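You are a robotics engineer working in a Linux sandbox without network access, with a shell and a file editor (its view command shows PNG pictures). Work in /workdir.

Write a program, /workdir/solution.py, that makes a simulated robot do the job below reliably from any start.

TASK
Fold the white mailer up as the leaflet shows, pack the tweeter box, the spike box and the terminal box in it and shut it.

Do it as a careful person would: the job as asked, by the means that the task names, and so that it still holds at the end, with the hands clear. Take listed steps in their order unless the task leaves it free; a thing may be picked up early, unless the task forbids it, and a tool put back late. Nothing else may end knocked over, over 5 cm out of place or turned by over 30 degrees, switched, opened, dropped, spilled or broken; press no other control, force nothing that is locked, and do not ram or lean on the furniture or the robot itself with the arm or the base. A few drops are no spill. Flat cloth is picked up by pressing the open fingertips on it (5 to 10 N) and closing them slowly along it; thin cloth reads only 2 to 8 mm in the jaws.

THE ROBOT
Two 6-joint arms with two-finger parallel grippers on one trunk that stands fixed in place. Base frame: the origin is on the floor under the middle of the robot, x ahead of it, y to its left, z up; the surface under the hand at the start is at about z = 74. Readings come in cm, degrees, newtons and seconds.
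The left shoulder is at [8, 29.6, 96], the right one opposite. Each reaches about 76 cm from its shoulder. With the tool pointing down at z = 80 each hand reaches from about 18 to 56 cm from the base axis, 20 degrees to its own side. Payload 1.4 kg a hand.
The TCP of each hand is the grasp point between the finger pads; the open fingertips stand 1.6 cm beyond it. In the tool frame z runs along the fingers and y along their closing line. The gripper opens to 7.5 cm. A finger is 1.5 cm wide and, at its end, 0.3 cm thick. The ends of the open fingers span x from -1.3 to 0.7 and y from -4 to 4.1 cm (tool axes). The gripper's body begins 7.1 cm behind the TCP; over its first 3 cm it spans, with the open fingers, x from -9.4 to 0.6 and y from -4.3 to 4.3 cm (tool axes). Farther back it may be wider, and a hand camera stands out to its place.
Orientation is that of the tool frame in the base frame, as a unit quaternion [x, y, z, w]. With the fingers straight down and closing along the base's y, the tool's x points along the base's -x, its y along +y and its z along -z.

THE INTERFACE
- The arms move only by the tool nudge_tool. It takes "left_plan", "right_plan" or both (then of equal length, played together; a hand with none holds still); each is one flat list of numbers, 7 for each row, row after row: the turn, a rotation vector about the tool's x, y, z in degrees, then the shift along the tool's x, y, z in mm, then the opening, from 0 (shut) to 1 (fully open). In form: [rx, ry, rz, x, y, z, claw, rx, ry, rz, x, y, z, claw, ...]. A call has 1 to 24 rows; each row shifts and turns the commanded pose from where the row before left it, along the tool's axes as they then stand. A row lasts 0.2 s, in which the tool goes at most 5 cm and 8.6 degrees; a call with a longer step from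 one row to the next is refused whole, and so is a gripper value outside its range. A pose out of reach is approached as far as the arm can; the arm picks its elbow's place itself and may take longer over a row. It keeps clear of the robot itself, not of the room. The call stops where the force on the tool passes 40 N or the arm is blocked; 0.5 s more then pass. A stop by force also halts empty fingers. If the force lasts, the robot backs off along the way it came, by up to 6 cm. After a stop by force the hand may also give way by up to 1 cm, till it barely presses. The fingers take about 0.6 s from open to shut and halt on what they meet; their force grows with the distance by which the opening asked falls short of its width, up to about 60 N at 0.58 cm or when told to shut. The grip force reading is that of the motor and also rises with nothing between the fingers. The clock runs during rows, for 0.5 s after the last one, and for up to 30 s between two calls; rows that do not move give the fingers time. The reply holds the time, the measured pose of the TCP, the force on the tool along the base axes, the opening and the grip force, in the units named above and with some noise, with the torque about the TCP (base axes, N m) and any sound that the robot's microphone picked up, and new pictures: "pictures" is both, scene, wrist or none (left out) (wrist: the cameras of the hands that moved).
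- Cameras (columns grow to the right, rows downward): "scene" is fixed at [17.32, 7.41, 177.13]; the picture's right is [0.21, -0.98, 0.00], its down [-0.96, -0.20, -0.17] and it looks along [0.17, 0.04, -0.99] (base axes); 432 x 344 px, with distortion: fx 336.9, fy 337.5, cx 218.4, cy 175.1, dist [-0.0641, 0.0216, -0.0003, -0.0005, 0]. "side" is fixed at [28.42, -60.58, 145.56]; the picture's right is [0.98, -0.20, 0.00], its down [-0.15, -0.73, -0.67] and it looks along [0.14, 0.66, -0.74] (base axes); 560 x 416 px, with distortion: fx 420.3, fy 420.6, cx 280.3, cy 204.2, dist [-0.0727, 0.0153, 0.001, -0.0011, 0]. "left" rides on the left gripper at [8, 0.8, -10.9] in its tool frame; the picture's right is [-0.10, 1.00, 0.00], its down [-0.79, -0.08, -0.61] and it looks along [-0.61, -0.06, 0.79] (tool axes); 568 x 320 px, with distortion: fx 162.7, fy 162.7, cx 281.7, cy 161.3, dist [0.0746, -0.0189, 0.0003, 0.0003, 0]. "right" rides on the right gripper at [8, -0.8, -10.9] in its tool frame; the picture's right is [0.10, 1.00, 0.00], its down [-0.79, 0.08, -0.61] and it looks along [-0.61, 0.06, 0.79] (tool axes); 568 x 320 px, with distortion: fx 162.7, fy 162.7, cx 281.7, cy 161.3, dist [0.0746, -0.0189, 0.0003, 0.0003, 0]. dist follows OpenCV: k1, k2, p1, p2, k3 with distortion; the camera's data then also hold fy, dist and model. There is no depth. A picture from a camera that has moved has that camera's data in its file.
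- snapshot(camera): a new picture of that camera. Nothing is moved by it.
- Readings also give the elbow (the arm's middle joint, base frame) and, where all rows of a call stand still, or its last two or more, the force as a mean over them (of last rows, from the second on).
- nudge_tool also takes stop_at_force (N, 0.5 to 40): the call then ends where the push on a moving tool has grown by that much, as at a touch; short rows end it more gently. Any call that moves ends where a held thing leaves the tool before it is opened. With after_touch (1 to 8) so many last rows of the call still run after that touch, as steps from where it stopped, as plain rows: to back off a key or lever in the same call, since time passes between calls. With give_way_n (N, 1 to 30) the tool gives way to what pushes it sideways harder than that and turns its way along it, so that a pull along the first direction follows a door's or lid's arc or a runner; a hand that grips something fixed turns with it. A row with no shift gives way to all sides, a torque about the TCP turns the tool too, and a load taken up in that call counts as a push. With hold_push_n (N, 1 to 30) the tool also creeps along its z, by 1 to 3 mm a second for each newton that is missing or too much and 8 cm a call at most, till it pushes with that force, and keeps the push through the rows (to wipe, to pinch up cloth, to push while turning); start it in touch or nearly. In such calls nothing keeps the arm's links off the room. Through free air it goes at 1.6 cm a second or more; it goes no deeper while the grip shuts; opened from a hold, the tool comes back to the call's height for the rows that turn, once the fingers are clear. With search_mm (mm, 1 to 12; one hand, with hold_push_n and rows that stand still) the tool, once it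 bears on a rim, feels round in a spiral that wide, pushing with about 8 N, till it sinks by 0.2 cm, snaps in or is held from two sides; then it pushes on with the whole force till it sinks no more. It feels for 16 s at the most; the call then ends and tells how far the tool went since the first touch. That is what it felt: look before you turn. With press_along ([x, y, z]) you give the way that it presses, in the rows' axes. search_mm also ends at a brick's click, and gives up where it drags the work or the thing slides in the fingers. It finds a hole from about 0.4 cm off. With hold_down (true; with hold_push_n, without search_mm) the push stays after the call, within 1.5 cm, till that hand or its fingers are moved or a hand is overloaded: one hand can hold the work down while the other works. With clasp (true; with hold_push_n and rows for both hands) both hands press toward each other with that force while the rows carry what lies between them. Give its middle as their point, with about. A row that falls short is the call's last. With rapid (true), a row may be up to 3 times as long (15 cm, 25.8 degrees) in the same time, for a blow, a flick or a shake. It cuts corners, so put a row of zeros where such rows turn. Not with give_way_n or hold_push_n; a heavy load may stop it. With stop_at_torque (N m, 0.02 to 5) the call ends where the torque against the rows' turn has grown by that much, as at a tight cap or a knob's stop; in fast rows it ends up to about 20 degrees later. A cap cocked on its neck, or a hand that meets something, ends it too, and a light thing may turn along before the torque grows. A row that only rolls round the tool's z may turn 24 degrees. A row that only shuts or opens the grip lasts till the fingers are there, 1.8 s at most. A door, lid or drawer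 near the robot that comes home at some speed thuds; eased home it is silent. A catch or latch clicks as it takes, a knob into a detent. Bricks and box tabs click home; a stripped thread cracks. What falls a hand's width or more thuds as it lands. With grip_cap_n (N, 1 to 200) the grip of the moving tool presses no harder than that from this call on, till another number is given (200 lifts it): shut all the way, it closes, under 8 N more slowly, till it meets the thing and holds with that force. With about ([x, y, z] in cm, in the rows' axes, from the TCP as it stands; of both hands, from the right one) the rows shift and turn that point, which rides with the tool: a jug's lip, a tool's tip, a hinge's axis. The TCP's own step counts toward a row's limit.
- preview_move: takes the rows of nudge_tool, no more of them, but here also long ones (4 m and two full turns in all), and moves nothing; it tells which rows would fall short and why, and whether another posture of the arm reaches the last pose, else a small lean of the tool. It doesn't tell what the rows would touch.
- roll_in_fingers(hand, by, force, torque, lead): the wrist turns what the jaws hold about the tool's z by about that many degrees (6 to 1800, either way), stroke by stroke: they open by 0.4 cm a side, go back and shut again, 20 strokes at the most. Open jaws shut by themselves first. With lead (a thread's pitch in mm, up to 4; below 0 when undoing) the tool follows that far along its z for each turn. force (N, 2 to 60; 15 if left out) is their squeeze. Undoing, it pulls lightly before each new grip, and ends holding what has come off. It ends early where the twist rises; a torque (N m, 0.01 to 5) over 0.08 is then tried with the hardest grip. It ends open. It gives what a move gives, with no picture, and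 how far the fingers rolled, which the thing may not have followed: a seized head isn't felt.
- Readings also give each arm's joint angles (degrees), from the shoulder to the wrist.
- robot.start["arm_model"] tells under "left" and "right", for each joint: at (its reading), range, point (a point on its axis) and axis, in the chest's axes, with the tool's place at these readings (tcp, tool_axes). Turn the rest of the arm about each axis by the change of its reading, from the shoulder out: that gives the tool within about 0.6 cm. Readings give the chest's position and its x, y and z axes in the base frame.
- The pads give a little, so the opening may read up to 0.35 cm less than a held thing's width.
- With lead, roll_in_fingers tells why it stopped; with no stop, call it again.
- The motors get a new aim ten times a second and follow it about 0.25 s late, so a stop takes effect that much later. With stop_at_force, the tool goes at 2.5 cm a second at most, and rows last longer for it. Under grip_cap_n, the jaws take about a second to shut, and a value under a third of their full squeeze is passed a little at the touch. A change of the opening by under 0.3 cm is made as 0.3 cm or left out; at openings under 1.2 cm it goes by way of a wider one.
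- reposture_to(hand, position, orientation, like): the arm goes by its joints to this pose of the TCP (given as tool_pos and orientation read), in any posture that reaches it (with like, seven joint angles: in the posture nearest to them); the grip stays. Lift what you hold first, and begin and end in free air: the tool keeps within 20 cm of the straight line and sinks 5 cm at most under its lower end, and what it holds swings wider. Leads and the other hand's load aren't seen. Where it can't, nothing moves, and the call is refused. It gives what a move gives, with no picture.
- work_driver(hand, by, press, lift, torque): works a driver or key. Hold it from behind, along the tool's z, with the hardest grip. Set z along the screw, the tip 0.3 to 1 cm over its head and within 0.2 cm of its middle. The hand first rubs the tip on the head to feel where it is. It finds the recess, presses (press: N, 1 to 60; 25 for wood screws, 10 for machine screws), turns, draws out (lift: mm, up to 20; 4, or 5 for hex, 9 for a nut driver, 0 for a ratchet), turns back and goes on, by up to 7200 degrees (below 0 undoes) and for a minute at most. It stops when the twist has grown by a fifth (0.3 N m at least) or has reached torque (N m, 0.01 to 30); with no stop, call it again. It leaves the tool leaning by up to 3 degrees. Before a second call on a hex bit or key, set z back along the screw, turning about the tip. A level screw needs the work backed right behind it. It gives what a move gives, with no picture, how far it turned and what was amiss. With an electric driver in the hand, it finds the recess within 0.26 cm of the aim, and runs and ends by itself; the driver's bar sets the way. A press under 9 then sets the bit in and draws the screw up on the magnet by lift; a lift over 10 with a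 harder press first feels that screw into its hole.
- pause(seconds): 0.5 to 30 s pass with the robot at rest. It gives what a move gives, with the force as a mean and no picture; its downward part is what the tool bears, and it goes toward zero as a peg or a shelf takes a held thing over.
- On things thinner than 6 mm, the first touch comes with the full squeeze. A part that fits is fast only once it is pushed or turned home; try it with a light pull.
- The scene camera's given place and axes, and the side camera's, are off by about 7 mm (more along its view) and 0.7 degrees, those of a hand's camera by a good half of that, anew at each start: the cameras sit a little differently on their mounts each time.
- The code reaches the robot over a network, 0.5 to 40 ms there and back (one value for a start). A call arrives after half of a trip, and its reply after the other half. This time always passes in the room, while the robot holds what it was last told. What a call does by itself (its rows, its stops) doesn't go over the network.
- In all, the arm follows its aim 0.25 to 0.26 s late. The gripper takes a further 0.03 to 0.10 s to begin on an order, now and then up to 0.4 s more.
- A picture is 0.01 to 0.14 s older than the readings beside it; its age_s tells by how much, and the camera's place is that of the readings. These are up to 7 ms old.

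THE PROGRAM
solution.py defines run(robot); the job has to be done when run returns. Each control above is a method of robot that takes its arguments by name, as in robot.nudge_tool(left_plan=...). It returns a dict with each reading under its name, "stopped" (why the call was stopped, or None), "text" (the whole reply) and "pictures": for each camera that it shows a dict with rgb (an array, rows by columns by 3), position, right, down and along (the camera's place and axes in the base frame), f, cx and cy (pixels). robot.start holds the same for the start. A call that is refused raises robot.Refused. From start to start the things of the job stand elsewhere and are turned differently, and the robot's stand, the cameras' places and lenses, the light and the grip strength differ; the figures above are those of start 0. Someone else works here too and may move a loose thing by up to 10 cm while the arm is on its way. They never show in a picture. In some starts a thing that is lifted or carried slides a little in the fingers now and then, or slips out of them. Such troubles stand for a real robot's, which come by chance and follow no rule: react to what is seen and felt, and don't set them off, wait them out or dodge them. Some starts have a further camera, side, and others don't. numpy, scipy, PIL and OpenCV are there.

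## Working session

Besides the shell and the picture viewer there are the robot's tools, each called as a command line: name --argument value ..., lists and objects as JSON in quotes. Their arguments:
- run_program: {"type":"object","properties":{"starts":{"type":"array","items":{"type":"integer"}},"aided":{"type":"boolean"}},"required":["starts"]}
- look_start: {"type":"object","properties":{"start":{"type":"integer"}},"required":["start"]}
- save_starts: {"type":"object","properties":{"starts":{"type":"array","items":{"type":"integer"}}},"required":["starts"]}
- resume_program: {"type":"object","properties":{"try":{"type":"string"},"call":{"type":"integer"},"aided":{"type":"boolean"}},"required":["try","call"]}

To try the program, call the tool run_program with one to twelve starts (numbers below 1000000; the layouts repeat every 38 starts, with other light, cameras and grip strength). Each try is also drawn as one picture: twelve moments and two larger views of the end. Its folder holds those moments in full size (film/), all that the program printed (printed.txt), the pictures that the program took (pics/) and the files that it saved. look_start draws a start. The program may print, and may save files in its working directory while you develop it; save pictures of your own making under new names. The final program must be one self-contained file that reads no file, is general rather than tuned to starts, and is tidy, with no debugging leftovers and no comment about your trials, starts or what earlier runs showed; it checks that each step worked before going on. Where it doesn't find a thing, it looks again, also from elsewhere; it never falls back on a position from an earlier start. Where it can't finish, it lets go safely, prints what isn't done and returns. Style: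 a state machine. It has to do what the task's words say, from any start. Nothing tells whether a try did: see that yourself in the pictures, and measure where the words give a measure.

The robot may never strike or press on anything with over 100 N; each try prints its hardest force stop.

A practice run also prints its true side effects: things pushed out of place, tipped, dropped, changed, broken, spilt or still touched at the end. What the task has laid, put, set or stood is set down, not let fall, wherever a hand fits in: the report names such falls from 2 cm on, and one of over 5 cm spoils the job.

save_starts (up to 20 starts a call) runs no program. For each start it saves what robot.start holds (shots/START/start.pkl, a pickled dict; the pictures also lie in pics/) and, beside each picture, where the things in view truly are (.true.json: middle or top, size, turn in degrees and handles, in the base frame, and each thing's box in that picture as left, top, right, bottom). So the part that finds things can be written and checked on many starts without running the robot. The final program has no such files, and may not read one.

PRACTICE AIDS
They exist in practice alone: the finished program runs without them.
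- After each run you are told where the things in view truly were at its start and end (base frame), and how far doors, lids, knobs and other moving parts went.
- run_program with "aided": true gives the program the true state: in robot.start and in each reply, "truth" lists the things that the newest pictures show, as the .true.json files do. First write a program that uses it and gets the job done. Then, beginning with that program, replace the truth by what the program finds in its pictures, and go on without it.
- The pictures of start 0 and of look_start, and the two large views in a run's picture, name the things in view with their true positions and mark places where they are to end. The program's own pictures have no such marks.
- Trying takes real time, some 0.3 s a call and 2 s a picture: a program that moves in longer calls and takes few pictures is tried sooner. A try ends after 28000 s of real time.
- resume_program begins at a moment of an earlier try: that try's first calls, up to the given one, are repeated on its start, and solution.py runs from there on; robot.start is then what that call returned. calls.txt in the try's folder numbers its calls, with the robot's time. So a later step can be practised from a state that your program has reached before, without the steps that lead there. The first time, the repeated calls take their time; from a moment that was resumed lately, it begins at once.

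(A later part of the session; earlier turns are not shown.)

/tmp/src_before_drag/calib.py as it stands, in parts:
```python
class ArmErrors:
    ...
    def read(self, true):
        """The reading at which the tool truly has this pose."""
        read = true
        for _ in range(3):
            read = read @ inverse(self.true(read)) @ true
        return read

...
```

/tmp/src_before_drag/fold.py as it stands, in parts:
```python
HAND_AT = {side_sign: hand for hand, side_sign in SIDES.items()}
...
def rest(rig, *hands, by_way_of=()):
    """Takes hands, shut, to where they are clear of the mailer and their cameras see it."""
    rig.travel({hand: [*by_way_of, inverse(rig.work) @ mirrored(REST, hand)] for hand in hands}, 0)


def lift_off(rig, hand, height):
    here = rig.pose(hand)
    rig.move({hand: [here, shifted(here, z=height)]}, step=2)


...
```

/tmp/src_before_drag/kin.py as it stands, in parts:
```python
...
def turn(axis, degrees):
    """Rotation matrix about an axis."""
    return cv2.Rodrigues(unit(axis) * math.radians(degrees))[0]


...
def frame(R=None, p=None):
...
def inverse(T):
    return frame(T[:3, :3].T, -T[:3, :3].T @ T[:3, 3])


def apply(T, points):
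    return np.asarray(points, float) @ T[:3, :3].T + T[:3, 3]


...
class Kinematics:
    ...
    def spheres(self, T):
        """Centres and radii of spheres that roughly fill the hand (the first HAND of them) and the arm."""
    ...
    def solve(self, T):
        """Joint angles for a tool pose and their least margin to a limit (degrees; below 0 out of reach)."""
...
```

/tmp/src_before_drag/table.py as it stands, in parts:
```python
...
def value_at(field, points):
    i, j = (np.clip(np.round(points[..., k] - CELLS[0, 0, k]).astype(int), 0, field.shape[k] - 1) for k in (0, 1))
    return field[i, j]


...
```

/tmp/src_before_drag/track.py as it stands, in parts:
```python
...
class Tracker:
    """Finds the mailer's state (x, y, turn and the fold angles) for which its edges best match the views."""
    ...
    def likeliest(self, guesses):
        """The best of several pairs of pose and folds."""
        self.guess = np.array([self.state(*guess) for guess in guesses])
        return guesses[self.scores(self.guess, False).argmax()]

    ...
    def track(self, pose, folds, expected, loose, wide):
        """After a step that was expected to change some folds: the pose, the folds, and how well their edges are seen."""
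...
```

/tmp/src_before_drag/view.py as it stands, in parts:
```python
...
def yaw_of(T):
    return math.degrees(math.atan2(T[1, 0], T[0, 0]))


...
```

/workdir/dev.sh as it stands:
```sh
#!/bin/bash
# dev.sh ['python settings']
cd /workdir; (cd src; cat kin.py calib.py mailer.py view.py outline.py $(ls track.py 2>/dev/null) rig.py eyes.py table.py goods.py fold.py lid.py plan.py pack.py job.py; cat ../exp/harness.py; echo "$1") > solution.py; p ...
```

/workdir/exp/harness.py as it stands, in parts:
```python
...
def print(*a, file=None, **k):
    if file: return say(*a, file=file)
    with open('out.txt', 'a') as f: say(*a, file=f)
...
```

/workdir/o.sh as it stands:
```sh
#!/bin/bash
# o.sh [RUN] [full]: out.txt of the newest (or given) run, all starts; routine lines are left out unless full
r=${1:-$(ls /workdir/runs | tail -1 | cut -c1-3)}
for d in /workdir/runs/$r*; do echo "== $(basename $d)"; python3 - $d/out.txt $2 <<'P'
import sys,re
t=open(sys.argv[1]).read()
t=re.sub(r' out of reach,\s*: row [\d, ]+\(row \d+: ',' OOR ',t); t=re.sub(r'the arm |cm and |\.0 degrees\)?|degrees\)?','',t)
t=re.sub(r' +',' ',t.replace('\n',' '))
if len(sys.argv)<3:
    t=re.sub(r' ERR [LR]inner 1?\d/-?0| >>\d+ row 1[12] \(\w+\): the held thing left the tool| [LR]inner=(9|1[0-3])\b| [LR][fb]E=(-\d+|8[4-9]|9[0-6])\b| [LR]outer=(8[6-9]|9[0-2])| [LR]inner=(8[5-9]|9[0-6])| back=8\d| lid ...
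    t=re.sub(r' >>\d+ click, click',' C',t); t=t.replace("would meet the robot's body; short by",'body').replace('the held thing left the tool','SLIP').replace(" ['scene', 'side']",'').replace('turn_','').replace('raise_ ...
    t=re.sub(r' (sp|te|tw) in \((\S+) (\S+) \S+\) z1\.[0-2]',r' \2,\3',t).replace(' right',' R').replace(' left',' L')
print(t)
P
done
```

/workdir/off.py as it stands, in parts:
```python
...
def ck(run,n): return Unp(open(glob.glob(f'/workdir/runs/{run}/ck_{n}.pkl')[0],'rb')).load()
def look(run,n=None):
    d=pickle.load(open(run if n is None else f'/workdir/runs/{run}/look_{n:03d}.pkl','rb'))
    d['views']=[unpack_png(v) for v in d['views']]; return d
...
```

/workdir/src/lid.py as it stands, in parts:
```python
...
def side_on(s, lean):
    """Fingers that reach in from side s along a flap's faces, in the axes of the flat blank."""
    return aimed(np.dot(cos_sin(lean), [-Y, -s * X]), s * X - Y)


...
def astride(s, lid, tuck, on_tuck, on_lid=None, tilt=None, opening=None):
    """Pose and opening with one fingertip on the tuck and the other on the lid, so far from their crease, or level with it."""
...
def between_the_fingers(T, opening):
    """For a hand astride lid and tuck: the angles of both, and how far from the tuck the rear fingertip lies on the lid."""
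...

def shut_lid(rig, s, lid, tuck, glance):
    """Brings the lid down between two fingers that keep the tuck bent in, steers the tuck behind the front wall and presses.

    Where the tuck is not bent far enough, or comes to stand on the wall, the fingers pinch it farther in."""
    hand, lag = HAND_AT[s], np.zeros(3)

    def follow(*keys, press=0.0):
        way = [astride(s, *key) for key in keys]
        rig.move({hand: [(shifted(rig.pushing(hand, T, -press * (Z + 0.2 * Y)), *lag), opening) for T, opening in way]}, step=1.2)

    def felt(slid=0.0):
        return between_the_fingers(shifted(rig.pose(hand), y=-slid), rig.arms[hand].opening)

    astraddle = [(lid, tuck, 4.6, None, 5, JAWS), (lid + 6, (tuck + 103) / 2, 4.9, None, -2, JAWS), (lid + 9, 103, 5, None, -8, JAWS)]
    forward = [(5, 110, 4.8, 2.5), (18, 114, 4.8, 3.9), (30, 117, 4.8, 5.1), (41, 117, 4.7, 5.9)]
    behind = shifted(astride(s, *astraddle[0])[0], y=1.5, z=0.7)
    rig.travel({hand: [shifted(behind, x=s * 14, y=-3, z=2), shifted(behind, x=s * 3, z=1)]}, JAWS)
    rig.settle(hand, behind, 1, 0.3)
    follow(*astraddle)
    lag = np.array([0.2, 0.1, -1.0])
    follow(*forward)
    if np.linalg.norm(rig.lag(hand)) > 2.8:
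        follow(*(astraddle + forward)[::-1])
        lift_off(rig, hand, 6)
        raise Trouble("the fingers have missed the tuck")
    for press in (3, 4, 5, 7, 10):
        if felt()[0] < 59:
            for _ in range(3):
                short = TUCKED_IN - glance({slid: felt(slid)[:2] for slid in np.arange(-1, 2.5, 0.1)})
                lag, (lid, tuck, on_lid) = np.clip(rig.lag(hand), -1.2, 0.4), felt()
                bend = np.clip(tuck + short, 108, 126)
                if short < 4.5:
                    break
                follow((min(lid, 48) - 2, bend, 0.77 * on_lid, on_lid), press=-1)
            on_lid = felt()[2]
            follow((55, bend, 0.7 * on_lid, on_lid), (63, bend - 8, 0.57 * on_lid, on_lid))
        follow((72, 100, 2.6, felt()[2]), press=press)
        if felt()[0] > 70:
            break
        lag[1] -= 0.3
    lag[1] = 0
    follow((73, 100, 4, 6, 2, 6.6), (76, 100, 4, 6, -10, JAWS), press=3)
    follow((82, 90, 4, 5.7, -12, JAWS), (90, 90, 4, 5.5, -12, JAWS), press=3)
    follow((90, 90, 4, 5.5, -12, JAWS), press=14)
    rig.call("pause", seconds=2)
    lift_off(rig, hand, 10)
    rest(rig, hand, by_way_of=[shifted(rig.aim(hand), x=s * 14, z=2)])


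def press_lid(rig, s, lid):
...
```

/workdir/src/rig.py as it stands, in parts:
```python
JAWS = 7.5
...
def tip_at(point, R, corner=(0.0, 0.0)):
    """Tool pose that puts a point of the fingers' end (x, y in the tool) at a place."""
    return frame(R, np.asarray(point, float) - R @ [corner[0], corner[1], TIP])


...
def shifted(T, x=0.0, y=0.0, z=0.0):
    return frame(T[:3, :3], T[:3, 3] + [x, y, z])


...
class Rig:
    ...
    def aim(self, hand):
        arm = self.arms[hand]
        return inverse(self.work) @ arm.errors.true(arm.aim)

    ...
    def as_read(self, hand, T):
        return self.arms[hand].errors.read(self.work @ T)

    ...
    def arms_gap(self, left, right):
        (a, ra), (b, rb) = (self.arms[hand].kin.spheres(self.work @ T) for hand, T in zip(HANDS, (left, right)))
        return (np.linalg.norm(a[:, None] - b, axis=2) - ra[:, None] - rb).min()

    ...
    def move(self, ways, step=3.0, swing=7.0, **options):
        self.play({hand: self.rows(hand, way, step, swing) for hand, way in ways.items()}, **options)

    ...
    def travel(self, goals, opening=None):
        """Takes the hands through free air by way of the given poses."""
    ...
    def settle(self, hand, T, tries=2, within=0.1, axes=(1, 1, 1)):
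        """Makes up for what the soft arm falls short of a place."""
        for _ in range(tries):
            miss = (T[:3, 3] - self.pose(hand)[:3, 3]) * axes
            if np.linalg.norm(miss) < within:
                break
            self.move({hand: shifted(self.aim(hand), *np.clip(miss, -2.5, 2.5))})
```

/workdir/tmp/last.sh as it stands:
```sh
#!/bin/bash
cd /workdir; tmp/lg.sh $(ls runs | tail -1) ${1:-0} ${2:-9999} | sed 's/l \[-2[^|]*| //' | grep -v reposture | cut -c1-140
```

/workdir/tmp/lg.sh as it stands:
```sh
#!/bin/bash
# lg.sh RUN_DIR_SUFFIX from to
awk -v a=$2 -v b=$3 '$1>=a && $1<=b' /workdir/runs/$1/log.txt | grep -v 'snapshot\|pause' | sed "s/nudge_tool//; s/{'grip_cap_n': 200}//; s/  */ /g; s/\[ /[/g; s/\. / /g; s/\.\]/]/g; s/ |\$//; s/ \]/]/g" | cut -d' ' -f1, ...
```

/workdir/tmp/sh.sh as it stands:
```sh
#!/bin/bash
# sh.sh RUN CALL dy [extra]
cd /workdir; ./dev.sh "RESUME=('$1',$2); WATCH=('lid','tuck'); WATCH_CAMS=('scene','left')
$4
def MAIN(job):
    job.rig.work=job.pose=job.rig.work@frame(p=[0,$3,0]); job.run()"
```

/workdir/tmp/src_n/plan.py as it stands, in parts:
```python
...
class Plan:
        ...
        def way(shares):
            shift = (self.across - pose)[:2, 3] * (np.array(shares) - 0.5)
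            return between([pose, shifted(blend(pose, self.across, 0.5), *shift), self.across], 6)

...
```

```bash
cd /workdir; ./o.sh; tmp/last.sh
```

```text
== 130_start72
#525 shut G-0.0 98(100)/51,98 G0.7 103(113)/52,102 G1.2 85(107)/49,85 lid=54 Lwing=110 moved (-0.2 1.3 2) ERR Lwing 110/92 GIVE UP the tuck has come down outside the front wall t=924 real 100 
526 r [4.2 10.7 24.7] z [-40 4] aim [4.3 10.3 24.6] F [2 -4 -1] g 7.5 | lid=-12 tuck=53
529 r [1.9 10.1 22.7] z [-39 3] aim [1.8 9.9 23.5] F [-1 3 1] g 7.5 | lid=-12 tuck=53
532 r [1.4 4.9 18.7] z [-41 -6] aim [1.3 5 17.7] F [2 -3 3] g 7.5 | lid=7 tuck=81
535 r [1.4 -1.8 11.6] z [-16 -3] aim [1.4 -0.5 10.9] F [0 -2 4] g 5.9 | lid=51 tuck=98
542 r [1.2 -1.3 11.6] z [-15 1] aim [1.1 -0.4 11.5] F [-1 1 3] g 5.4 | lid=52 tuck=102 M(-0.1 0.7 -0)
549 r [1.2 -1.3 12.8] z [-16 1] aim [0.9 -0.6 12.4] F [1 -3 2] g 5.1 | lid=49 tuck=85 M(-0.3 1.3 2)
556 r [1.1 -1.5 13.1] z [-15 1] aim [0.8 -0.7 12.8] F [1 -3 2] g 4.2 | lid=49 tuck=86 M(-0.3 1.2 1)
559 r [1 -2.9 10.7] z [-15 6] aim [1 -2.4 10.5] F [-0 -1 3] g 4.2 | lid=66 tuck=70 M(-0.3 1.3 1)
562 r [1.1 -3.6 8.1] z [-15 16] aim [1.7 -4.3 7.5] F [-1 2 2] g 4.5 | lid=81 tuck=61 M(-0.3 1.3 1)
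565 r [1.2 -3.8 9] z [-15 -11] aim [1.3 -3.6 8.4] F [0 -2 1] g 7.5 | lid=84 tuck=57 M(-0.3 1.5 2)
568 r [1 -3.9 8.7] z [-15 -12] aim [1.3 -4.3 7.2] F [-2 2 6] g 7.4 | lid=86 tuck=51 M(-0.3 1.5 2)
571 r [1 -4.1 8.3] z [-14 -12] aim [2.5 -6.6 3.9] F [-1 2 16] g 7.4 | lid=87 tuck=45 M(-0.3 1.5 2)
575 r [1.4 -3.9 18] z [-15 -9] aim [1 -4.1 18.2] F [2 -2 -2] g 7.5 | lid=54 tuck=45 M(-0.3 1.4 2)
578 r [28.6 -9.7 19.4] z [1 10] aim [28.5 -9.8 19.4] F [-0 2 1] g 0.0 | ? ? M(-0.3 1.4 2)
```

```bash
cd /workdir; sed -n 1,75p src/fold.py; cat > tmp/m2.py <<'E'
exec(open('/workdir/off.py').read())
for run,n in (('129_start42',563),('129_start72',525),('129_start39',503),('129_start54',585),('129_start75',527)):
  j=ck(run,n); rig=j.rig; A=rig.arms['left']; s=-1
  for pitch,lean in ((12,76),(20,76),(20,80),(28,80)):
    R=turn(Y,-s*pitch)@side_on(s,lean)
    T=tip_at([s*1.0,6.15,5],R,(0.6,0))
    W=[shifted(T,x=s*16,y=2,z=8),shifted(T,y=2),T]
    c,r=A.kin.spheres(rig.work@T); c=apply(inverse(rig.work),c)
    print(run[-2:],pitch,lean,[A.kin.solve(rig.as_read('left',P))[1].round(0) for P in W],A.kin.solve(rig.as_read('left',T))[0].round(0),'low %.1f'%(c[:,2]-r).min(),'far %.1f'%(c[:,1]+r).max(),'room %.1f'%(value_at(j.plan.table.room,apply(rig.work,c[:19]))-r[:19]).min(), 'gap %.1f'%min(rig.arms_gap(T,astride(1,*k)[0]) for k in [(41, 117, 4.7, 5.9),(90, 90, 4, 5.5, -12, JAWS),(5, 110, 4.8, 2.5)]))
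print(T, c[:19])
E
python3 tmp/m2.py
```

```text
HAND_AT = {side_sign: hand for hand, side_sign in SIDES.items()}
PALM = (0.3, 0.0, -7.1)
REST = frame(aimed(leaning(X, 10), -X), [35, 29, 95])


def cos_sin(degrees):
    return math.cos(math.radians(degrees)), math.sin(math.radians(degrees))


def rest(rig, *hands, by_way_of=()):
    """Takes hands, shut, to where they are clear of the mailer and their cameras see it."""
    rig.travel({hand: [*by_way_of, inverse(rig.work) @ mirrored(REST, hand)] for hand in hands}, 0)


def lift_off(rig, hand, height):
    here = rig.pose(hand)
    rig.move({hand: [here, shifted(here, z=height)]}, step=2)


def let_go(rig, hand):
    """Stops pushing, opens, draws the fingers back and lifts them."""
    here = rig.pose(hand)
    back = shifted(here, *-7 * here[:3, 2])
    up = shifted(back, z=np.clip(REST[2, 3] - back[2, 3], 0, 10))
    rig.move({hand: [here, *[rig.arms[hand].opening + 2.5] * 4, back, up]}, step=2, grip_cap_n=200)


def hold(rig, hand, T, force):
    """Sets shut fingers down at a pose and leaves them pushing there with a force."""
    rig.move({hand: shifted(T, z=0.8)}, step=1.5)
    rig.settle(hand, shifted(T, z=0.8), 1, 0.3)
    lag = rig.lag(hand)
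    rig.move({hand: [shifted(T, *lag - 0.4 * Z), shifted(rig.pushing(hand, T, force), *lag)]}, step=0.6)


def hold_base(rig, hand, x, y, R, force, by_way_of=(), z=CARD):
    T = standing([x, y, z], R)
    rig.travel({hand: [*by_way_of, shifted(T, z=4)]}, 0)
    hold(rig, hand, T, force)


class Crease:
    """A fold line through a point, and the flap that turns up about it."""

    def __init__(self, x, y, out, length):
        self.point, self.out, self.length = np.array([x, y, CARD / 2]), out, length

    def along(self, angle):
        return np.dot(cos_sin(angle), [self.out, Z])

    def ahead(self, angle):
        return self.along(angle + 90)

    def at(self, angle, radius, off):
        return self.point + self.along(angle) * radius + self.ahead(angle) * off


def pry(rig, hand, crease, camera_side, press, lift, top, give, tilt=7.0, opening=JAWS):
    """Lifts a flat flap by pressing one fingertip against its cut edge; gives the height at which the table was felt."""
    def turned(angle):
        return aimed(leaning(-crease.out, tilt - give * angle), camera_side)

    corner = (0, np.sign(turned(0)[:, 1] @ crease.out) * opening / 2)

    def at_edge(angle, beyond=0.0):
        return tip_at(crease.at(angle, crease.length + beyond, -0.1), turned(angle), corner)

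    before = at_edge(0, 1.2)
    rig.travel({hand: [shifted(before, z=8), shifted(before, z=4)]}, opening)
    rig.move({hand: shifted(before, z=1)}, step=1.5)
    rig.settle(hand, shifted(before, z=1), 1, 0.2)
    lag = np.minimum(rig.lag(hand), [9, 9, 0])
    touching = shifted(rig.pushing(hand, at_edge(0, -0.5), -crease.out * 3 - 4 * Z, corner), z=-0.3)Traceback (most recent call last):
  File "/workdir/tmp/m2.py", line 9, in <module>
    print(run[-2:],pitch,lean,[A.kin.solve(rig.as_read('left',P))[1].round(0) for P in W],A.kin.solve(rig.as_read('left',T))[0].round(0),'low %.1f'%(c[:,2]-r).min(),'far %.1f'%(c[:,1]+r).max(),'room %.1f'%(value_at(j.plan.table.room,apply(rig.work,c[:19]))-r[:19]).min(), 'gap %.1f'%min(rig.arms_gap(T,astride(1,*k)[0]) for k in [(41, 117, 4.7, 5.9),(90, 90, 4, 5.5, -12, JAWS),(5, 110, 4.8, 2.5)]))
                               ^^^^^^^^^^^^^^^^^^^^^^^^^^^^^^^^^^^^^^^^^^^
AttributeError: 'float' object has no attribute 'round'
```

```bash
cd /workdir; sed -i "s/\[A.kin.solve(rig.as_read('left',P))\[1\].round(0) for P in W\]/[round(A.kin.solve(rig.as_read('left',P))[1]) for P in W]/" tmp/m2.py; python3 tmp/m2.py
```

```text
42 12 76 [-45, -7, 4] [14. 83. 42. 60. 12.  1.] low 1.9 far 25.3 room -1.8 gap 9.2
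42 20 76 [-34, -4, 6] [14. 79. 45. 58. 20.  5.] low 2.9 far 25.3 room -1.8 gap 9.0
42 20 80 [-29, 8, 18] [14. 71. 62. 38. 20. 16.] low 3.1 far 24.0 room 0.2 gap 8.6
42 28 80 [-22, 7, 17] [15. 69. 60. 44. 28. 16.] low 4.2 far 24.0 room 0.2 gap 7.2
72 12 76 [-43, -8, 3] [14. 84. 40. 52. 11.  4.] low 1.9 far 25.2 room 18.4 gap 9.2
72 20 76 [-31, -8, 2] [15. 82. 39. 56. 19.  5.] low 2.9 far 25.2 room 18.2 gap 9.0
72 20 80 [-25, 5, 16] [15. 73. 59. 35. 20. 16.] low 3.1 far 23.9 room 19.4 gap 8.6
72 28 80 [-19, 3, 13] [16. 72. 55. 43. 27. 14.] low 4.2 far 24.0 room 19.2 gap 7.2
39 12 76 [-40, 7, 9] [16. 74. 61. 37. 11.  9.] low 1.9 far 25.2 room 14.2 gap 9.2
39 20 76 [-29, 7, 17] [16. 72. 61. 41. 19. 10.] low 2.9 far 25.2 room 14.2 gap 9.0
39 20 80 [-13, 18, 18] [16. 66. 74. 23. 20. 20.] low 3.1 far 23.9 room 15.2 gap 8.6
39 28 80 [-2, 17, 25] [17. 64. 71. 31. 27. 19.] low 4.2 far 23.9 room 15.2 gap 7.2
54 12 76 [-42, 5, 9] [15. 75. 59. 39. 11. 10.] low 1.9 far 25.2 room 6.2 gap 9.2
54 20 76 [-30, 5, 15] [16. 73. 58. 44. 18. 10.] low 2.9 far 25.2 room 6.2 gap 9.0
54 20 80 [-17, 17, 17] [15. 67. 72. 26. 19. 20.] low 3.1 far 23.9 room 7.2 gap 8.6
54 28 80 [-5, 15, 25] [16. 65. 69. 34. 27. 19.] low 4.2 far 23.9 room 7.2 gap 7.2
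75 12 76 [-45, 0, 9] [15. 78. 54. 46. 11. 11.] low 1.9 far 25.2 room 11.2 gap 9.2
75 20 76 [-34, 0, 11] [15. 76. 53. 51. 19. 12.] low 2.9 far 25.2 room 11.2 gap 9.0
75 20 80 [-28, 14, 18] [15. 69. 68. 32. 20. 22.] low 3.1 far 23.8 room 12.2 gap 8.6
75 28 80 [-13, 11, 21] [16. 67. 65. 40. 28. 20.] low 4.2 far 23.9 room 12.2 gap 7.2
[[-0.15 -0.47  0.87 -2.3 ]
 [-0.98  0.   -0.17  7.02]
 [ 0.08 -0.88 -0.46  5.69]
 [ 0.    0.    0.    1.  ]] [[ -1.78   6.91   5.41]
 [ -3.51   8.48   6.33]
 [-13.17   5.13  11.47]
 [ -5.41  10.08   7.34]
 [-13.4    0.81  11.59]
 [ -6.42  15.36  10.38]
 [ -8.49  15.36   6.49]
 [ -6.85  12.6   10.6 ]
 [ -8.92  12.6    6.72]
 [ -7.28   9.84  10.83]
 [ -9.35   9.84   6.95]
 [-10.75  13.18  10.19]
 [-13.36  13.7   11.57]
 [-16.08  14.24  13.03]
 [-15.25  16.92  13.6 ]
 [-14.41  19.6   14.16]
 [-16.52  12.83  20.27]
 [-15.73  15.38  17.04]
 [-14.93  17.93  13.81]]
```

```bash
cd /workdir; cat > tmp/m2.py <<'E'
exec(open('/workdir/off.py').read())
for run,n in (('129_start42',563),('129_start72',525),('129_start39',503)):
  j=ck(run,n); rig=j.rig; A=rig.arms['left']; s=-1
  for pitch,lean in ((25,80),(25,83),(32,83)):
    def at(x,y,z,lean): return tip_at([s*x,y,z],turn(Y,-s*pitch)@side_on(s,lean),(0.6,0))
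    T=at(1.5,6.15,4.5,lean)
    W=[at(16,3,12,95),at(13,7.3,5,92),at(8,7.3,4.5,lean+4),at(1.5,7.3,4.5,lean),T]
    c,r=A.kin.spheres(rig.work@T); c=apply(inverse(rig.work),c)
    print(run[-2:],pitch,lean,[round(A.kin.solve(rig.as_read('left',P))[1]) for P in W],A.kin.solve(rig.as_read('left',T))[0].round(0),'low %.1f'%(c[:,2]-r).min(),'far %.1f'%(c[:,1]+r).max(),apply(T,[[0.6,4.3,-7.1],[0.6,-4.3,-7.1]]).ravel(), A.kin.solve(rig.as_read('left',W[1]))[0].round(0))
E
python3 tmp/m2.py; python3 - <<'E'
from PIL import Image
import glob
a=Image.open(sorted(glob.glob('/workdir/runs/129_start42/film/*'))[-3]); print(a.size, sorted(glob.glob('/workdir/runs/129_start42/film/*')))
E
ls runs/129_start42/pics | tail -5
```

```text
42 25 80 [23, 23, 18, 11, 17] [14. 71. 61. 43. 25. 14.] low 3.3 far 24.1 [-11.08   7.66   4.22  -7.45   7.66  12.02] [-1. 61. 77. 39. 25.  5.]
42 25 83 [23, 23, 23, 20, 24] [14. 66. 70. 32. 26. 20.] low 3.5 far 23.1 [-11.14   7.21   4.25  -7.51   7.21  12.05] [-1. 61. 77. 39. 25.  5.]
42 32 83 [30, 30, 27, 18, 24] [15. 65. 68. 37. 32. 20.] low 4.0 far 23.1 [-11.1    7.21   5.43  -6.54   7.21  12.72] [ 0. 58. 79. 39. 32.  7.]
72 25 80 [23, 23, 16, 8, 14] [15. 73. 56. 41. 24. 13.] low 3.3 far 24.0 [-11.08   7.66   4.22  -7.45   7.66  12.02] [ 0. 62. 77. 34. 25.  5.]
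72 25 83 [23, 23, 23, 17, 22] [14. 68. 66. 29. 25. 19.] low 3.5 far 22.9 [-11.14   7.21   4.25  -7.51   7.21  12.05] [ 0. 62. 77. 34. 25.  5.]
72 32 83 [30, 30, 24, 14, 20] [16. 67. 63. 36. 32. 18.] low 4.0 far 23.0 [-11.1    7.21   5.43  -6.54   7.21  12.72] [ 2. 59. 77. 36. 32.  6.]
39 25 80 [23, 23, 22, 22, 22] [16. 65. 72. 29. 24. 18.] low 3.3 far 24.0 [-11.08   7.66   4.22  -7.45   7.66  12.02] [ 1. 57. 87. 27. 25.  7.]
39 25 83 [23, 23, 23, 23, 23] [16. 62. 79. 18. 25. 23.] low 3.5 far 22.9 [-11.14   7.21   4.25  -7.51   7.21  12.05] [ 1. 57. 87. 27. 25.  7.]
39 32 83 [30, 30, 30, 29, 30] [17. 60. 77. 25. 32. 22.] low 4.0 far 23.0 [-11.1    7.21   5.43  -6.54   7.21  12.72] [ 2. 54. 88. 28. 32.  8.]
(640, 400) ['/workdir/runs/129_start42/film/00_0s.png', '/workdir/runs/129_start42/film/01_47s.png', '/workdir/runs/129_start42/film/02_105s.png', '/workdir/runs/129_start42/film/03_157s.png', '/workdir/runs/129_start42/film/04_245s.png', '/workdir/runs/129_start42/film/05_355s.png', '/workdir/runs/129_start42/film/06_444s.png', '/workdir/runs/129_start42/film/07_539s.png', '/workdir/runs/129_start42/film/08_612s.png', '/workdir/runs/129_start42/film/09_691s.png', '/workdir/runs/129_start42/film/10_796s.png', '/workdir/runs/129_start42/film/11_899s.png']
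618_scene.png
619_left.json
619_left.png
620_right.json
620_right.png
```

```bash
cd /workdir; python3 - <<'E'
p='src/lid.py'; t=open(p).read()
t=t.replace('''def shut_lid(rig, s, lid, tuck, glance):
    """Brings the lid down between two fingers that keep the tuck bent in, steers the tuck behind the front wall and presses.

    Where the tuck is not bent far enough, or comes to stand on the wall, the fingers pinch it farther in."""
    hand, lag = HAND_AT[s], np.zeros(3)
''','''def behind_the_tray(s):
    """A way for the hand of side s to where its fingers brace the back wall."""
    return [tip_at([s * x, y, z], turn(Y, -s * 25) @ side_on(s, lean), (0.6, 0))
            for x, y, z, lean in ((16, 3, 12, 95), (13, 7.3, 5, 92), (8, 7.3, 4.5, 86), (1.5, 7.2, 4.5, 82), (1.5, 6.0, 4.5, 82))]


def shut_lid(rig, s, lid, tuck, glance):
    """While the other hand braces the tray, brings the lid down between two fingers that keep the tuck bent in,
    steers the tuck behind the front wall and presses.

    Where the tuck is not bent far enough, or comes to stand on the wall, the fingers pinch it farther in."""
    hand, holder, lag = HAND_AT[s], HAND_AT[-s], np.zeros(3)
''')
t=t.replace('''    rig.travel({hand: [shifted(behind, x=s * 14, y=-3, z=2), shifted(behind, x=s * 3, z=1)]}, JAWS)
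''','''    *way, braced = behind_the_tray(-s)
    rig.travel({holder: way}, 0)
    rig.move({holder: braced}, step=0.6)
    rig.settle(holder, braced, 1, 0.15, Y)
    rig.travel({hand: [shifted(behind, x=s * 14, y=-3, z=2), shifted(behind, x=s * 3, z=1)]}, JAWS)
''')
t=t.replace("np.clip(rig.lag(hand), -1.2, 0.4), felt()","np.clip(rig.lag(hand), -1.2, [0.4, 1.6, 0.4]), felt()")
t=t.replace('''    lift_off(rig, hand, 10)
    rest(rig, hand, by_way_of=[shifted(rig.aim(hand), x=s * 14, z=2)])
''','''    lift_off(rig, hand, 10)
    rest(rig, hand, by_way_of=[shifted(rig.aim(hand), x=s * 14, z=2)])
    rest(rig, holder, by_way_of=way[::-1])
''')
open(p,'w').write(t)
E
cat > tmp/last.sh <<'E'
#!/bin/bash
cd /workdir; tmp/lg.sh $(ls runs | tail -1) ${1:-0} ${2:-9999} | grep -v reposture | cut -c1-140
E
tmp/sh.sh 129_start72 525 0 "WATCH_CAMS=('scene','right')"
```

```text
(no output)
```

resume_program --try "129_start72" --call 525 --aided true

```text
start 72: the program ran to its end; ended at 927 s after 61 calls; force stops 0; side effects: none; picture: runs/131_start72/film.png
truly, at the start (base frame, cm): white mailer middle [45.3, -4.0, 74.1], turned -113.0 degrees; tweeter box middle [42.3, 24.1, 74.9], turned 70.0 degrees; white mailer inside top [45.6, -4.1, 74.3], turned -113.0 degrees; spike box middle [57.1, -36.5, 74.8], turned -53.0 degrees; terminal box middle [45.7, -34.5, 74.8], turned 25.0 degrees; white mailer front wall middle [36.5, -0.3, 74.1], turned to 0.0 degrees (shut 90.0, open 0.0); red lead middle [46.4, -68.0, 74.3]; white mailer left front ear middle [41.4, 11.3, 74.1], turned to -0.0 degrees (shut 90.0, open 0.0); white mailer right front ear middle [31.7, -12.1, 74.1], turned to -0.0 degrees (shut 90.0, open 0.0); white mailer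 left outer wall middle [50.6, 8.9, 74.1], turned to -0.0 degrees (shut 90.0, open 0.0); white mailer right outer wall middle [39.9, -16.9, 74.1], turned to -0.0 degrees (shut 90.0, open 0.0); white mailer left wall top middle [52.1, 12.6, 74.1], turned to 0.0 degrees (shut 90.0, open 0.0); white mailer right wall top middle [38.4, -20.6, 74.1], turned to 0.0 degrees (shut 90.0, open 0.0); red plug middle [58.8, -65.6, 74.7], turned -90.0 degrees; white mailer left inner wall middle [53.6, 16.2, 74.1], turned to 0.0 degrees (shut 90.0, open 0.0); white mailer back wall middle [54.1, -7.7, 74.1], turned to -0.0 degrees (shut 90.0, open 0.0)
truly, at the end (base frame, cm): white mailer middle [41.8, 0.0, 74.1], turned -86.0 degrees; spike box middle [41.8, 6.0, 75.1], turned 2.0 degrees; white mailer right wall top middle [42.5, -10.0, 81.5], turned to 80.4 degrees (shut 90.0, open 0.0); white mailer left wall top middle [41.2, 10.0, 81.5], turned to 84.9 degrees (shut 90.0, open 0.0); white mailer right outer wall middle [42.5, -10.3, 77.8], turned to 89.7 degrees (shut 90.0, open 0.0); white mailer left outer wall middle [41.2, 10.4, 77.8], turned to 89.6 degrees (shut 90.0, open 0.0); white mailer right inner wall middle [42.4, -9.6, 78.0], turned to 99.0 degrees (shut 90.0, open 0.0); white mailer left inner wall middle [41.2, 9.6, 77.9], turned to 94.5 degrees (shut 90.0, open 0.0); white mailer right lid wing middle [42.5, -9.0, 78.5], turned to 93.5 degrees (shut 90.0, open 0.0); white mailer left lid wing middle [41.4, 9.1, 78.5], turned to 92.1 degrees (shut 90.0, open 0.0); white mailer lid middle [41.8, 0.0, 81.2], turned to 91.3 degrees (shut 90.0, open 0.0); white mailer front wall middle [35.9, -0.4, 77.8], turned to 89.3 degrees (shut 90.0, open 0.0); white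 mailer tuck flap middle [36.2, -0.3, 77.7], turned to 88.4 degrees (shut 90.0, open 0.0); white mailer back wall middle [47.6, 0.4, 77.8], turned to 91.0 degrees (shut 90.0, open 0.0)
truly, parts that move: white mailer front wall turns from 90 (shut) to 0 (open) degrees: 0 at the start, 0 to 89.6 on the way, 89.3 at the end; white mailer left front ear turns from 90 (shut) to 0 (open) degrees: -0 at the start, -0 to -0 on the way, -0 at the end; white mailer right front ear turns from 90 (shut) to 0 (open) degrees: -0 at the start, -0 to 89.5 on the way, 89.5 at the end; white mailer left outer wall turns from 90 (shut) to 0 (open) degrees: -0 at the start, -0 to 89.6 on the way, 89.6 at the end; white mailer right outer wall turns from 90 (shut) to 0 (open) degrees: -0 at the start, -0 to 89.7 on the way, 89.7 at the end; white mailer left wall top turns from 90 (shut) to 0 (open) degrees: 0 at the start, 0 to 85.3 on the way, 84.9 at the end; white mailer right wall top turns from 90 (shut) to 0 (open) degrees: 0 at the start, 0 to 80.9 on the way, 80.4 at the end; white mailer left inner wall turns from 90 (shut) to 0 (open) degrees: 0 at the start, 0 to 94.5 on the way, 94.5 at the end
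DONE
```

```bash
cd /workdir; ./o.sh; tmp/last.sh
```

```text
== 131_start72
#525 shut G? 94(96)/52,97 G? 110(112)/52,107 lid=90 tuck=91 moved (0.2 0.0 2) DONE t=927 real 77 
526 l [-1.4 7.9 4.6] z [64 -8] aim [-1.4 7.8 4.5] F [-1 1 1] g 0.0 | lid=-12 ?
529 l [-1.6 6.5 4] z [64 -8] aim [-1.4 6.6 4.5] F [-0 3 -2] g 0.0 | lid=-12 ? M(-0.0 -0.3 1)
532 r [4.2 10.3 24.5] z [-40 4] aim [4.3 10.3 24.6] F [0 -2 -1] g 7.5 | lid=-12 tuck=53 M(-0.0 -0.3 1)
535 r [1.8 10.2 23.5] z [-40 4] aim [1.8 10.3 23.7] F [2 -4 -1] g 7.5 | lid=-12 tuck=53 M(-0.0 -0.3 1)
538 r [1.3 4.8 18.7] z [-41 -6] aim [1.3 5 17.7] F [1 -2 2] g 7.5 | lid=7 tuck=80 M(-0.0 -0.3 1)
541 r [1.3 -2.1 11.5] z [-16 -4] aim [1.4 -0.5 10.9] F [-1 -2 4] g 5.9 | lid=52 tuck=97 M(-0.0 -0.2 1)
548 r [1.5 -1.5 11.6] z [-15 -1] aim [1.2 0.7 11.7] F [0 -2 3] g 5.3 | lid=52 tuck=107 M(0.1 0.1 3)
555 r [1.3 -1.9 10.7] z [-15 4] aim [1 -0.7 10.2] F [0 -1 4] g 5.6 | lid=57 tuck=106 M(0.0 0.1 3)
558 r [1.3 -2.2 9.2] z [-14 8] aim [1.6 -2.2 7.9] F [-0 -1 5] g 5.9 | lid=68 tuck=104 M(0.0 0.1 3)
561 r [1.3 -2.3 8.7] z [-15 6] aim [1.8 -2.7 7.5] F [-0 -1 3] g 6.2 | lid=74 tuck=102 M(0.0 0.1 3)
564 r [1.2 -2.7 9.4] z [-15 -9] aim [1.3 -3.6 8.8] F [1 -1 2] g 7.5 | lid=75 tuck=101 M(0.0 0.1 3)
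567 r [1.1 -3 8.6] z [-15 -10] aim [1.3 -4.3 7.6] F [-0 0 4] g 7.5 | lid=86 tuck=94 M(0.0 0.1 3)
570 r [1.2 -3.3 7.8] z [-14 -10] aim [2.8 -6.5 4.5] F [0 2 14] g 7.5 | lid=91 tuck=88 M(0.0 0.1 3)
574 r [1.5 -3 17.9] z [-13 -10] aim [1.2 -3.3 17.8] F [-0 -2 -0] g 7.5 | lid=91 tuck=88 M(0.0 0.1 3)
577 r [28.9 -6.1 19.4] z [0 10] aim [28.8 -6.3 19.4] F [0 1 0] g 0.0 | lid=91 tuck=88 M(0.0 0.1 3)
580 l [-29.3 -5.5 19.3] z [0 10] aim [-29.2 -5.5 19.4] F [-0 0 0] g 0.0 | lid=91 tuck=88 M(0.0 0.1 3)
```

```bash
cd /workdir; cat > tmp/g2.py <<'E'
exec(open('/workdir/off.py').read())
for r in sys.argv[1:]:
  for f in sorted(glob.glob('runs/%s*/glance_*.pkl'%r)):
    d=look(f); H=d['pose']@d['hand']; out=''
    if d['M'] is None: continue
    for cams in (('scene','left','right'),('scene','right')):
        T=Tracker([v for v in d['views'] if v.camera in cams]); P=d['pose']
        held={s:between_the_fingers(shifted(inverse(P)@H,y=-s),d['opening'])[:2] for s in np.arange(-1,2.5,.1)}
        p0,f0=T.likeliest([(P@frame(p=s*Y),{**d['folds'],'lid':l,'tuck':t}) for s,(l,t) in held.items()])
        pose,folds,q=T.track(p0,f0,{},('lid','tuck'),False)
        E=inverse(d['M'])@pose; fl=between_the_fingers(inverse(pose)@H,d['opening'])
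        out+=' | err %s %.1f seen %.0f,%.0f felt %.0f q %.2f'%(E[:2,3].round(1),yaw_of(E),folds['lid'],folds['tuck'],fl[1],q)
    print(f[5:8],f[14:16],'%.0f,%.0f'%(d['true'].get('lid',0),d['true'].get('tuck',0)),out)
E
python3 tmp/g2.py 131 130 129
```

```text
131 72 52,97  | err [-0.2  0.2] 0.2 seen 58,94 felt 96 q 0.08 | err [0.1 0.4] -1.6 seen 57,94 felt 91 q 0.09
131 72 52,107  | err [-0.1  0.4] -0.9 seen 55,106 felt 103 q 0.10 | err [-0.1  0.4] -0.9 seen 55,105 felt 102 q 0.12
130 72 51,98  | err [0.2 0. ] 0.2 seen 54,98 felt 98 q 0.18 | err [-0.1  0. ] 0.4 seen 52,99 felt 98 q 0.12
130 72 52,102  | err [ 0.2 -0.1] 0.7 seen 50,118 felt 90 q 0.14 | err [ 0.1 -0.7] 3.9 seen 54,106 felt 101 q 0.10
130 72 49,85  | err [-0.  -0.1] 1.0 seen 51,85 felt 62 q 0.21 | err [-0.2  0. ] 0.6 seen 55,83 felt 60 q 0.13
129 39 41,111  | err [ 0.  -0.1] 0.0 seen 43,111 felt 112 q 0.21 | err [-0.1 -0.1] 0.2 seen 44,112 felt 111 q 0.11
129 43 57,71  | err [-0.2 -0.2] 0.8 seen 59,71 felt 73 q 0.22 | err [-0.2 -0.2] 0.4 seen 59,70 felt 72 q 0.16
129 43 57,67  | err [-0.3 -0.2] 0.5 seen 58,67 felt 62 q 0.20 | err [-0.4 -0. ] -0.1 seen 61,64 felt 58 q 0.13
129 43 52,65  | err [-0.2 -0.2] 0.3 seen 54,66 felt 67 q 0.19 | err [-0.2 -0.2] 0.1 seen 52,67 felt 67 q 0.11
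129 45 44,110  | err [ 0.1 -0.1] 0.2 seen 48,109 felt 110 q 0.20 | err [-0.  -0.1] 0.2 seen 47,110 felt 110 q 0.11
129 47 50,93  | err [ 0.  -0.1] -0.2 seen 52,92 felt 92 q 0.28 | err [ 0.  -0.1] -0.2 seen 53,92 felt 92 q 0.26
129 47 51,106  | err [ 0.  -0.1] -0.1 seen 53,106 felt 107 q 0.25 | err [-0.  -0.1] -0.5 seen 52,107 felt 107 q 0.21
129 47 49,95  | err [ 0.1 -0.1] -0.4 seen 48,95 felt 72 q 0.24 | err [ 0.1 -0.2] 0.2 seen 50,96 felt 75 q 0.23
129 54 44,110  | err [ 0. -0.] -0.3 seen 46,110 felt 113 q 0.26 | err [-0.  0.] -0.5 seen 46,110 felt 112 q 0.21
129 65 44,106  | err [-0.  -0.1] 0.5 seen 46,106 felt 108 q 0.19 | err [0.  0.1] -0.3 seen 46,105 felt 106 q 0.09
129 65 42,115  | err [-0.1 -0.1] 0.8 seen 45,115 felt 117 q 0.19 | err [0.2 0.1] -0.4 seen 44,115 felt 115 q 0.10
129 70 49,99  | err [-0. -0.] 0.5 seen 51,98 felt 96 q 0.24 | err [-0.1  0.3] -1.1 seen 51,98 felt 92 q 0.15
129 70 50,112  | err [-0.1 -0.1] 0.6 seen 52,110 felt 104 q 0.22 | err [-0.2  0. ] -0.2 seen 53,110 felt 102 q 0.15
129 74 39,115  | err [ 0. -0.] 0.0 seen 43,115 felt 116 q 0.23 | err [ 0.1 -0. ] -0.5 seen 41,116 felt 116 q 0.13
129 75 44,110  | err [-0. -0.] -0.0 seen 47,110 felt 110 q 0.20 | err [-0.3  0. ] -0.0 seen 47,111 felt 109 q 0.12
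```

```bash
cd /workdir; cat > tmp/g2.py <<'E'
exec(open('/workdir/off.py').read())
for r in sys.argv[1:]:
  for f in sorted(glob.glob('runs/%s*/glance_*.pkl'%r)):
    d=look(f); H=d['pose']@d['hand']; out=''
    if d['M'] is None or d['true'].get('tuck',0)<90: continue
    T=Tracker([v for v in d['views'] if v.camera in ('scene','right')])
    for off in (-0.6,0,0.4):
        P=d['M']@frame(p=[0.1,off,0])
        l,t,_=between_the_fingers(inverse(P)@H,d['opening'])
        pose,folds,q=T.track(P,{**d['folds'],'lid':l,'tuck':t},{},('lid','tuck'),False)
        out+=' | %+.0f (felt %+.0f) q %.2f'%(folds['tuck']-d['true']['tuck'],t-d['true']['tuck'],q)
    print(f[5:8],f[14:16],'%.0f,%.0f'%(d['true'].get('lid',0),d['true'].get('tuck',0)),out)
E
python3 tmp/g2.py 131 130 129
```

```text
131 72 52,97  | +10 (felt +13) q 0.08 | +1 (felt +2) q 0.11 | -3 (felt -6) q 0.11
131 72 52,107  | +8 (felt +11) q 0.08 | +1 (felt +3) q 0.12 | -1 (felt -4) q 0.12
130 72 51,98  | +11 (felt +10) q 0.08 | +0 (felt +1) q 0.12 | -4 (felt -7) q 0.11
130 72 52,102  | -1 (felt -2) q 0.13 | -1 (felt -14) q 0.13 | -7 (felt -23) q 0.11
129 39 41,111  | +1 (felt +6) q 0.11 | +0 (felt -1) q 0.12 | -1 (felt -6) q 0.11
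129 45 44,110  | +0 (felt +6) q 0.11 | +1 (felt -1) q 0.11 | +0 (felt -7) q 0.11
129 47 50,93  | +7 (felt +8) q 0.18 | -2 (felt -2) q 0.26 | -0 (felt -10) q 0.25
129 47 51,106  | -0 (felt +8) q 0.22 | -0 (felt -2) q 0.22 | +0 (felt -9) q 0.21
129 47 49,95  | -1 (felt -12) q 0.24 | -1 (felt -24) q 0.23 | -1 (felt -32) q 0.24
129 54 44,110  | +0 (felt +9) q 0.21 | +0 (felt +2) q 0.21 | +0 (felt -3) q 0.21
129 65 44,106  | +8 (felt +9) q 0.07 | +0 (felt +2) q 0.10 | -0 (felt -4) q 0.10
129 65 42,115  | +2 (felt +7) q 0.10 | -1 (felt +1) q 0.11 | -1 (felt -4) q 0.11
129 70 49,99  | -1 (felt +7) q 0.15 | -1 (felt -3) q 0.15 | -6 (felt -10) q 0.14
129 70 50,112  | -0 (felt +0) q 0.13 | -5 (felt -10) q 0.15 | -13 (felt -17) q 0.14
129 74 39,115  | -0 (felt +7) q 0.13 | +1 (felt +1) q 0.13 | -0 (felt -4) q 0.14
129 75 44,110  | +2 (felt +6) q 0.11 | +0 (felt -2) q 0.11 | -6 (felt -7) q 0.10
```

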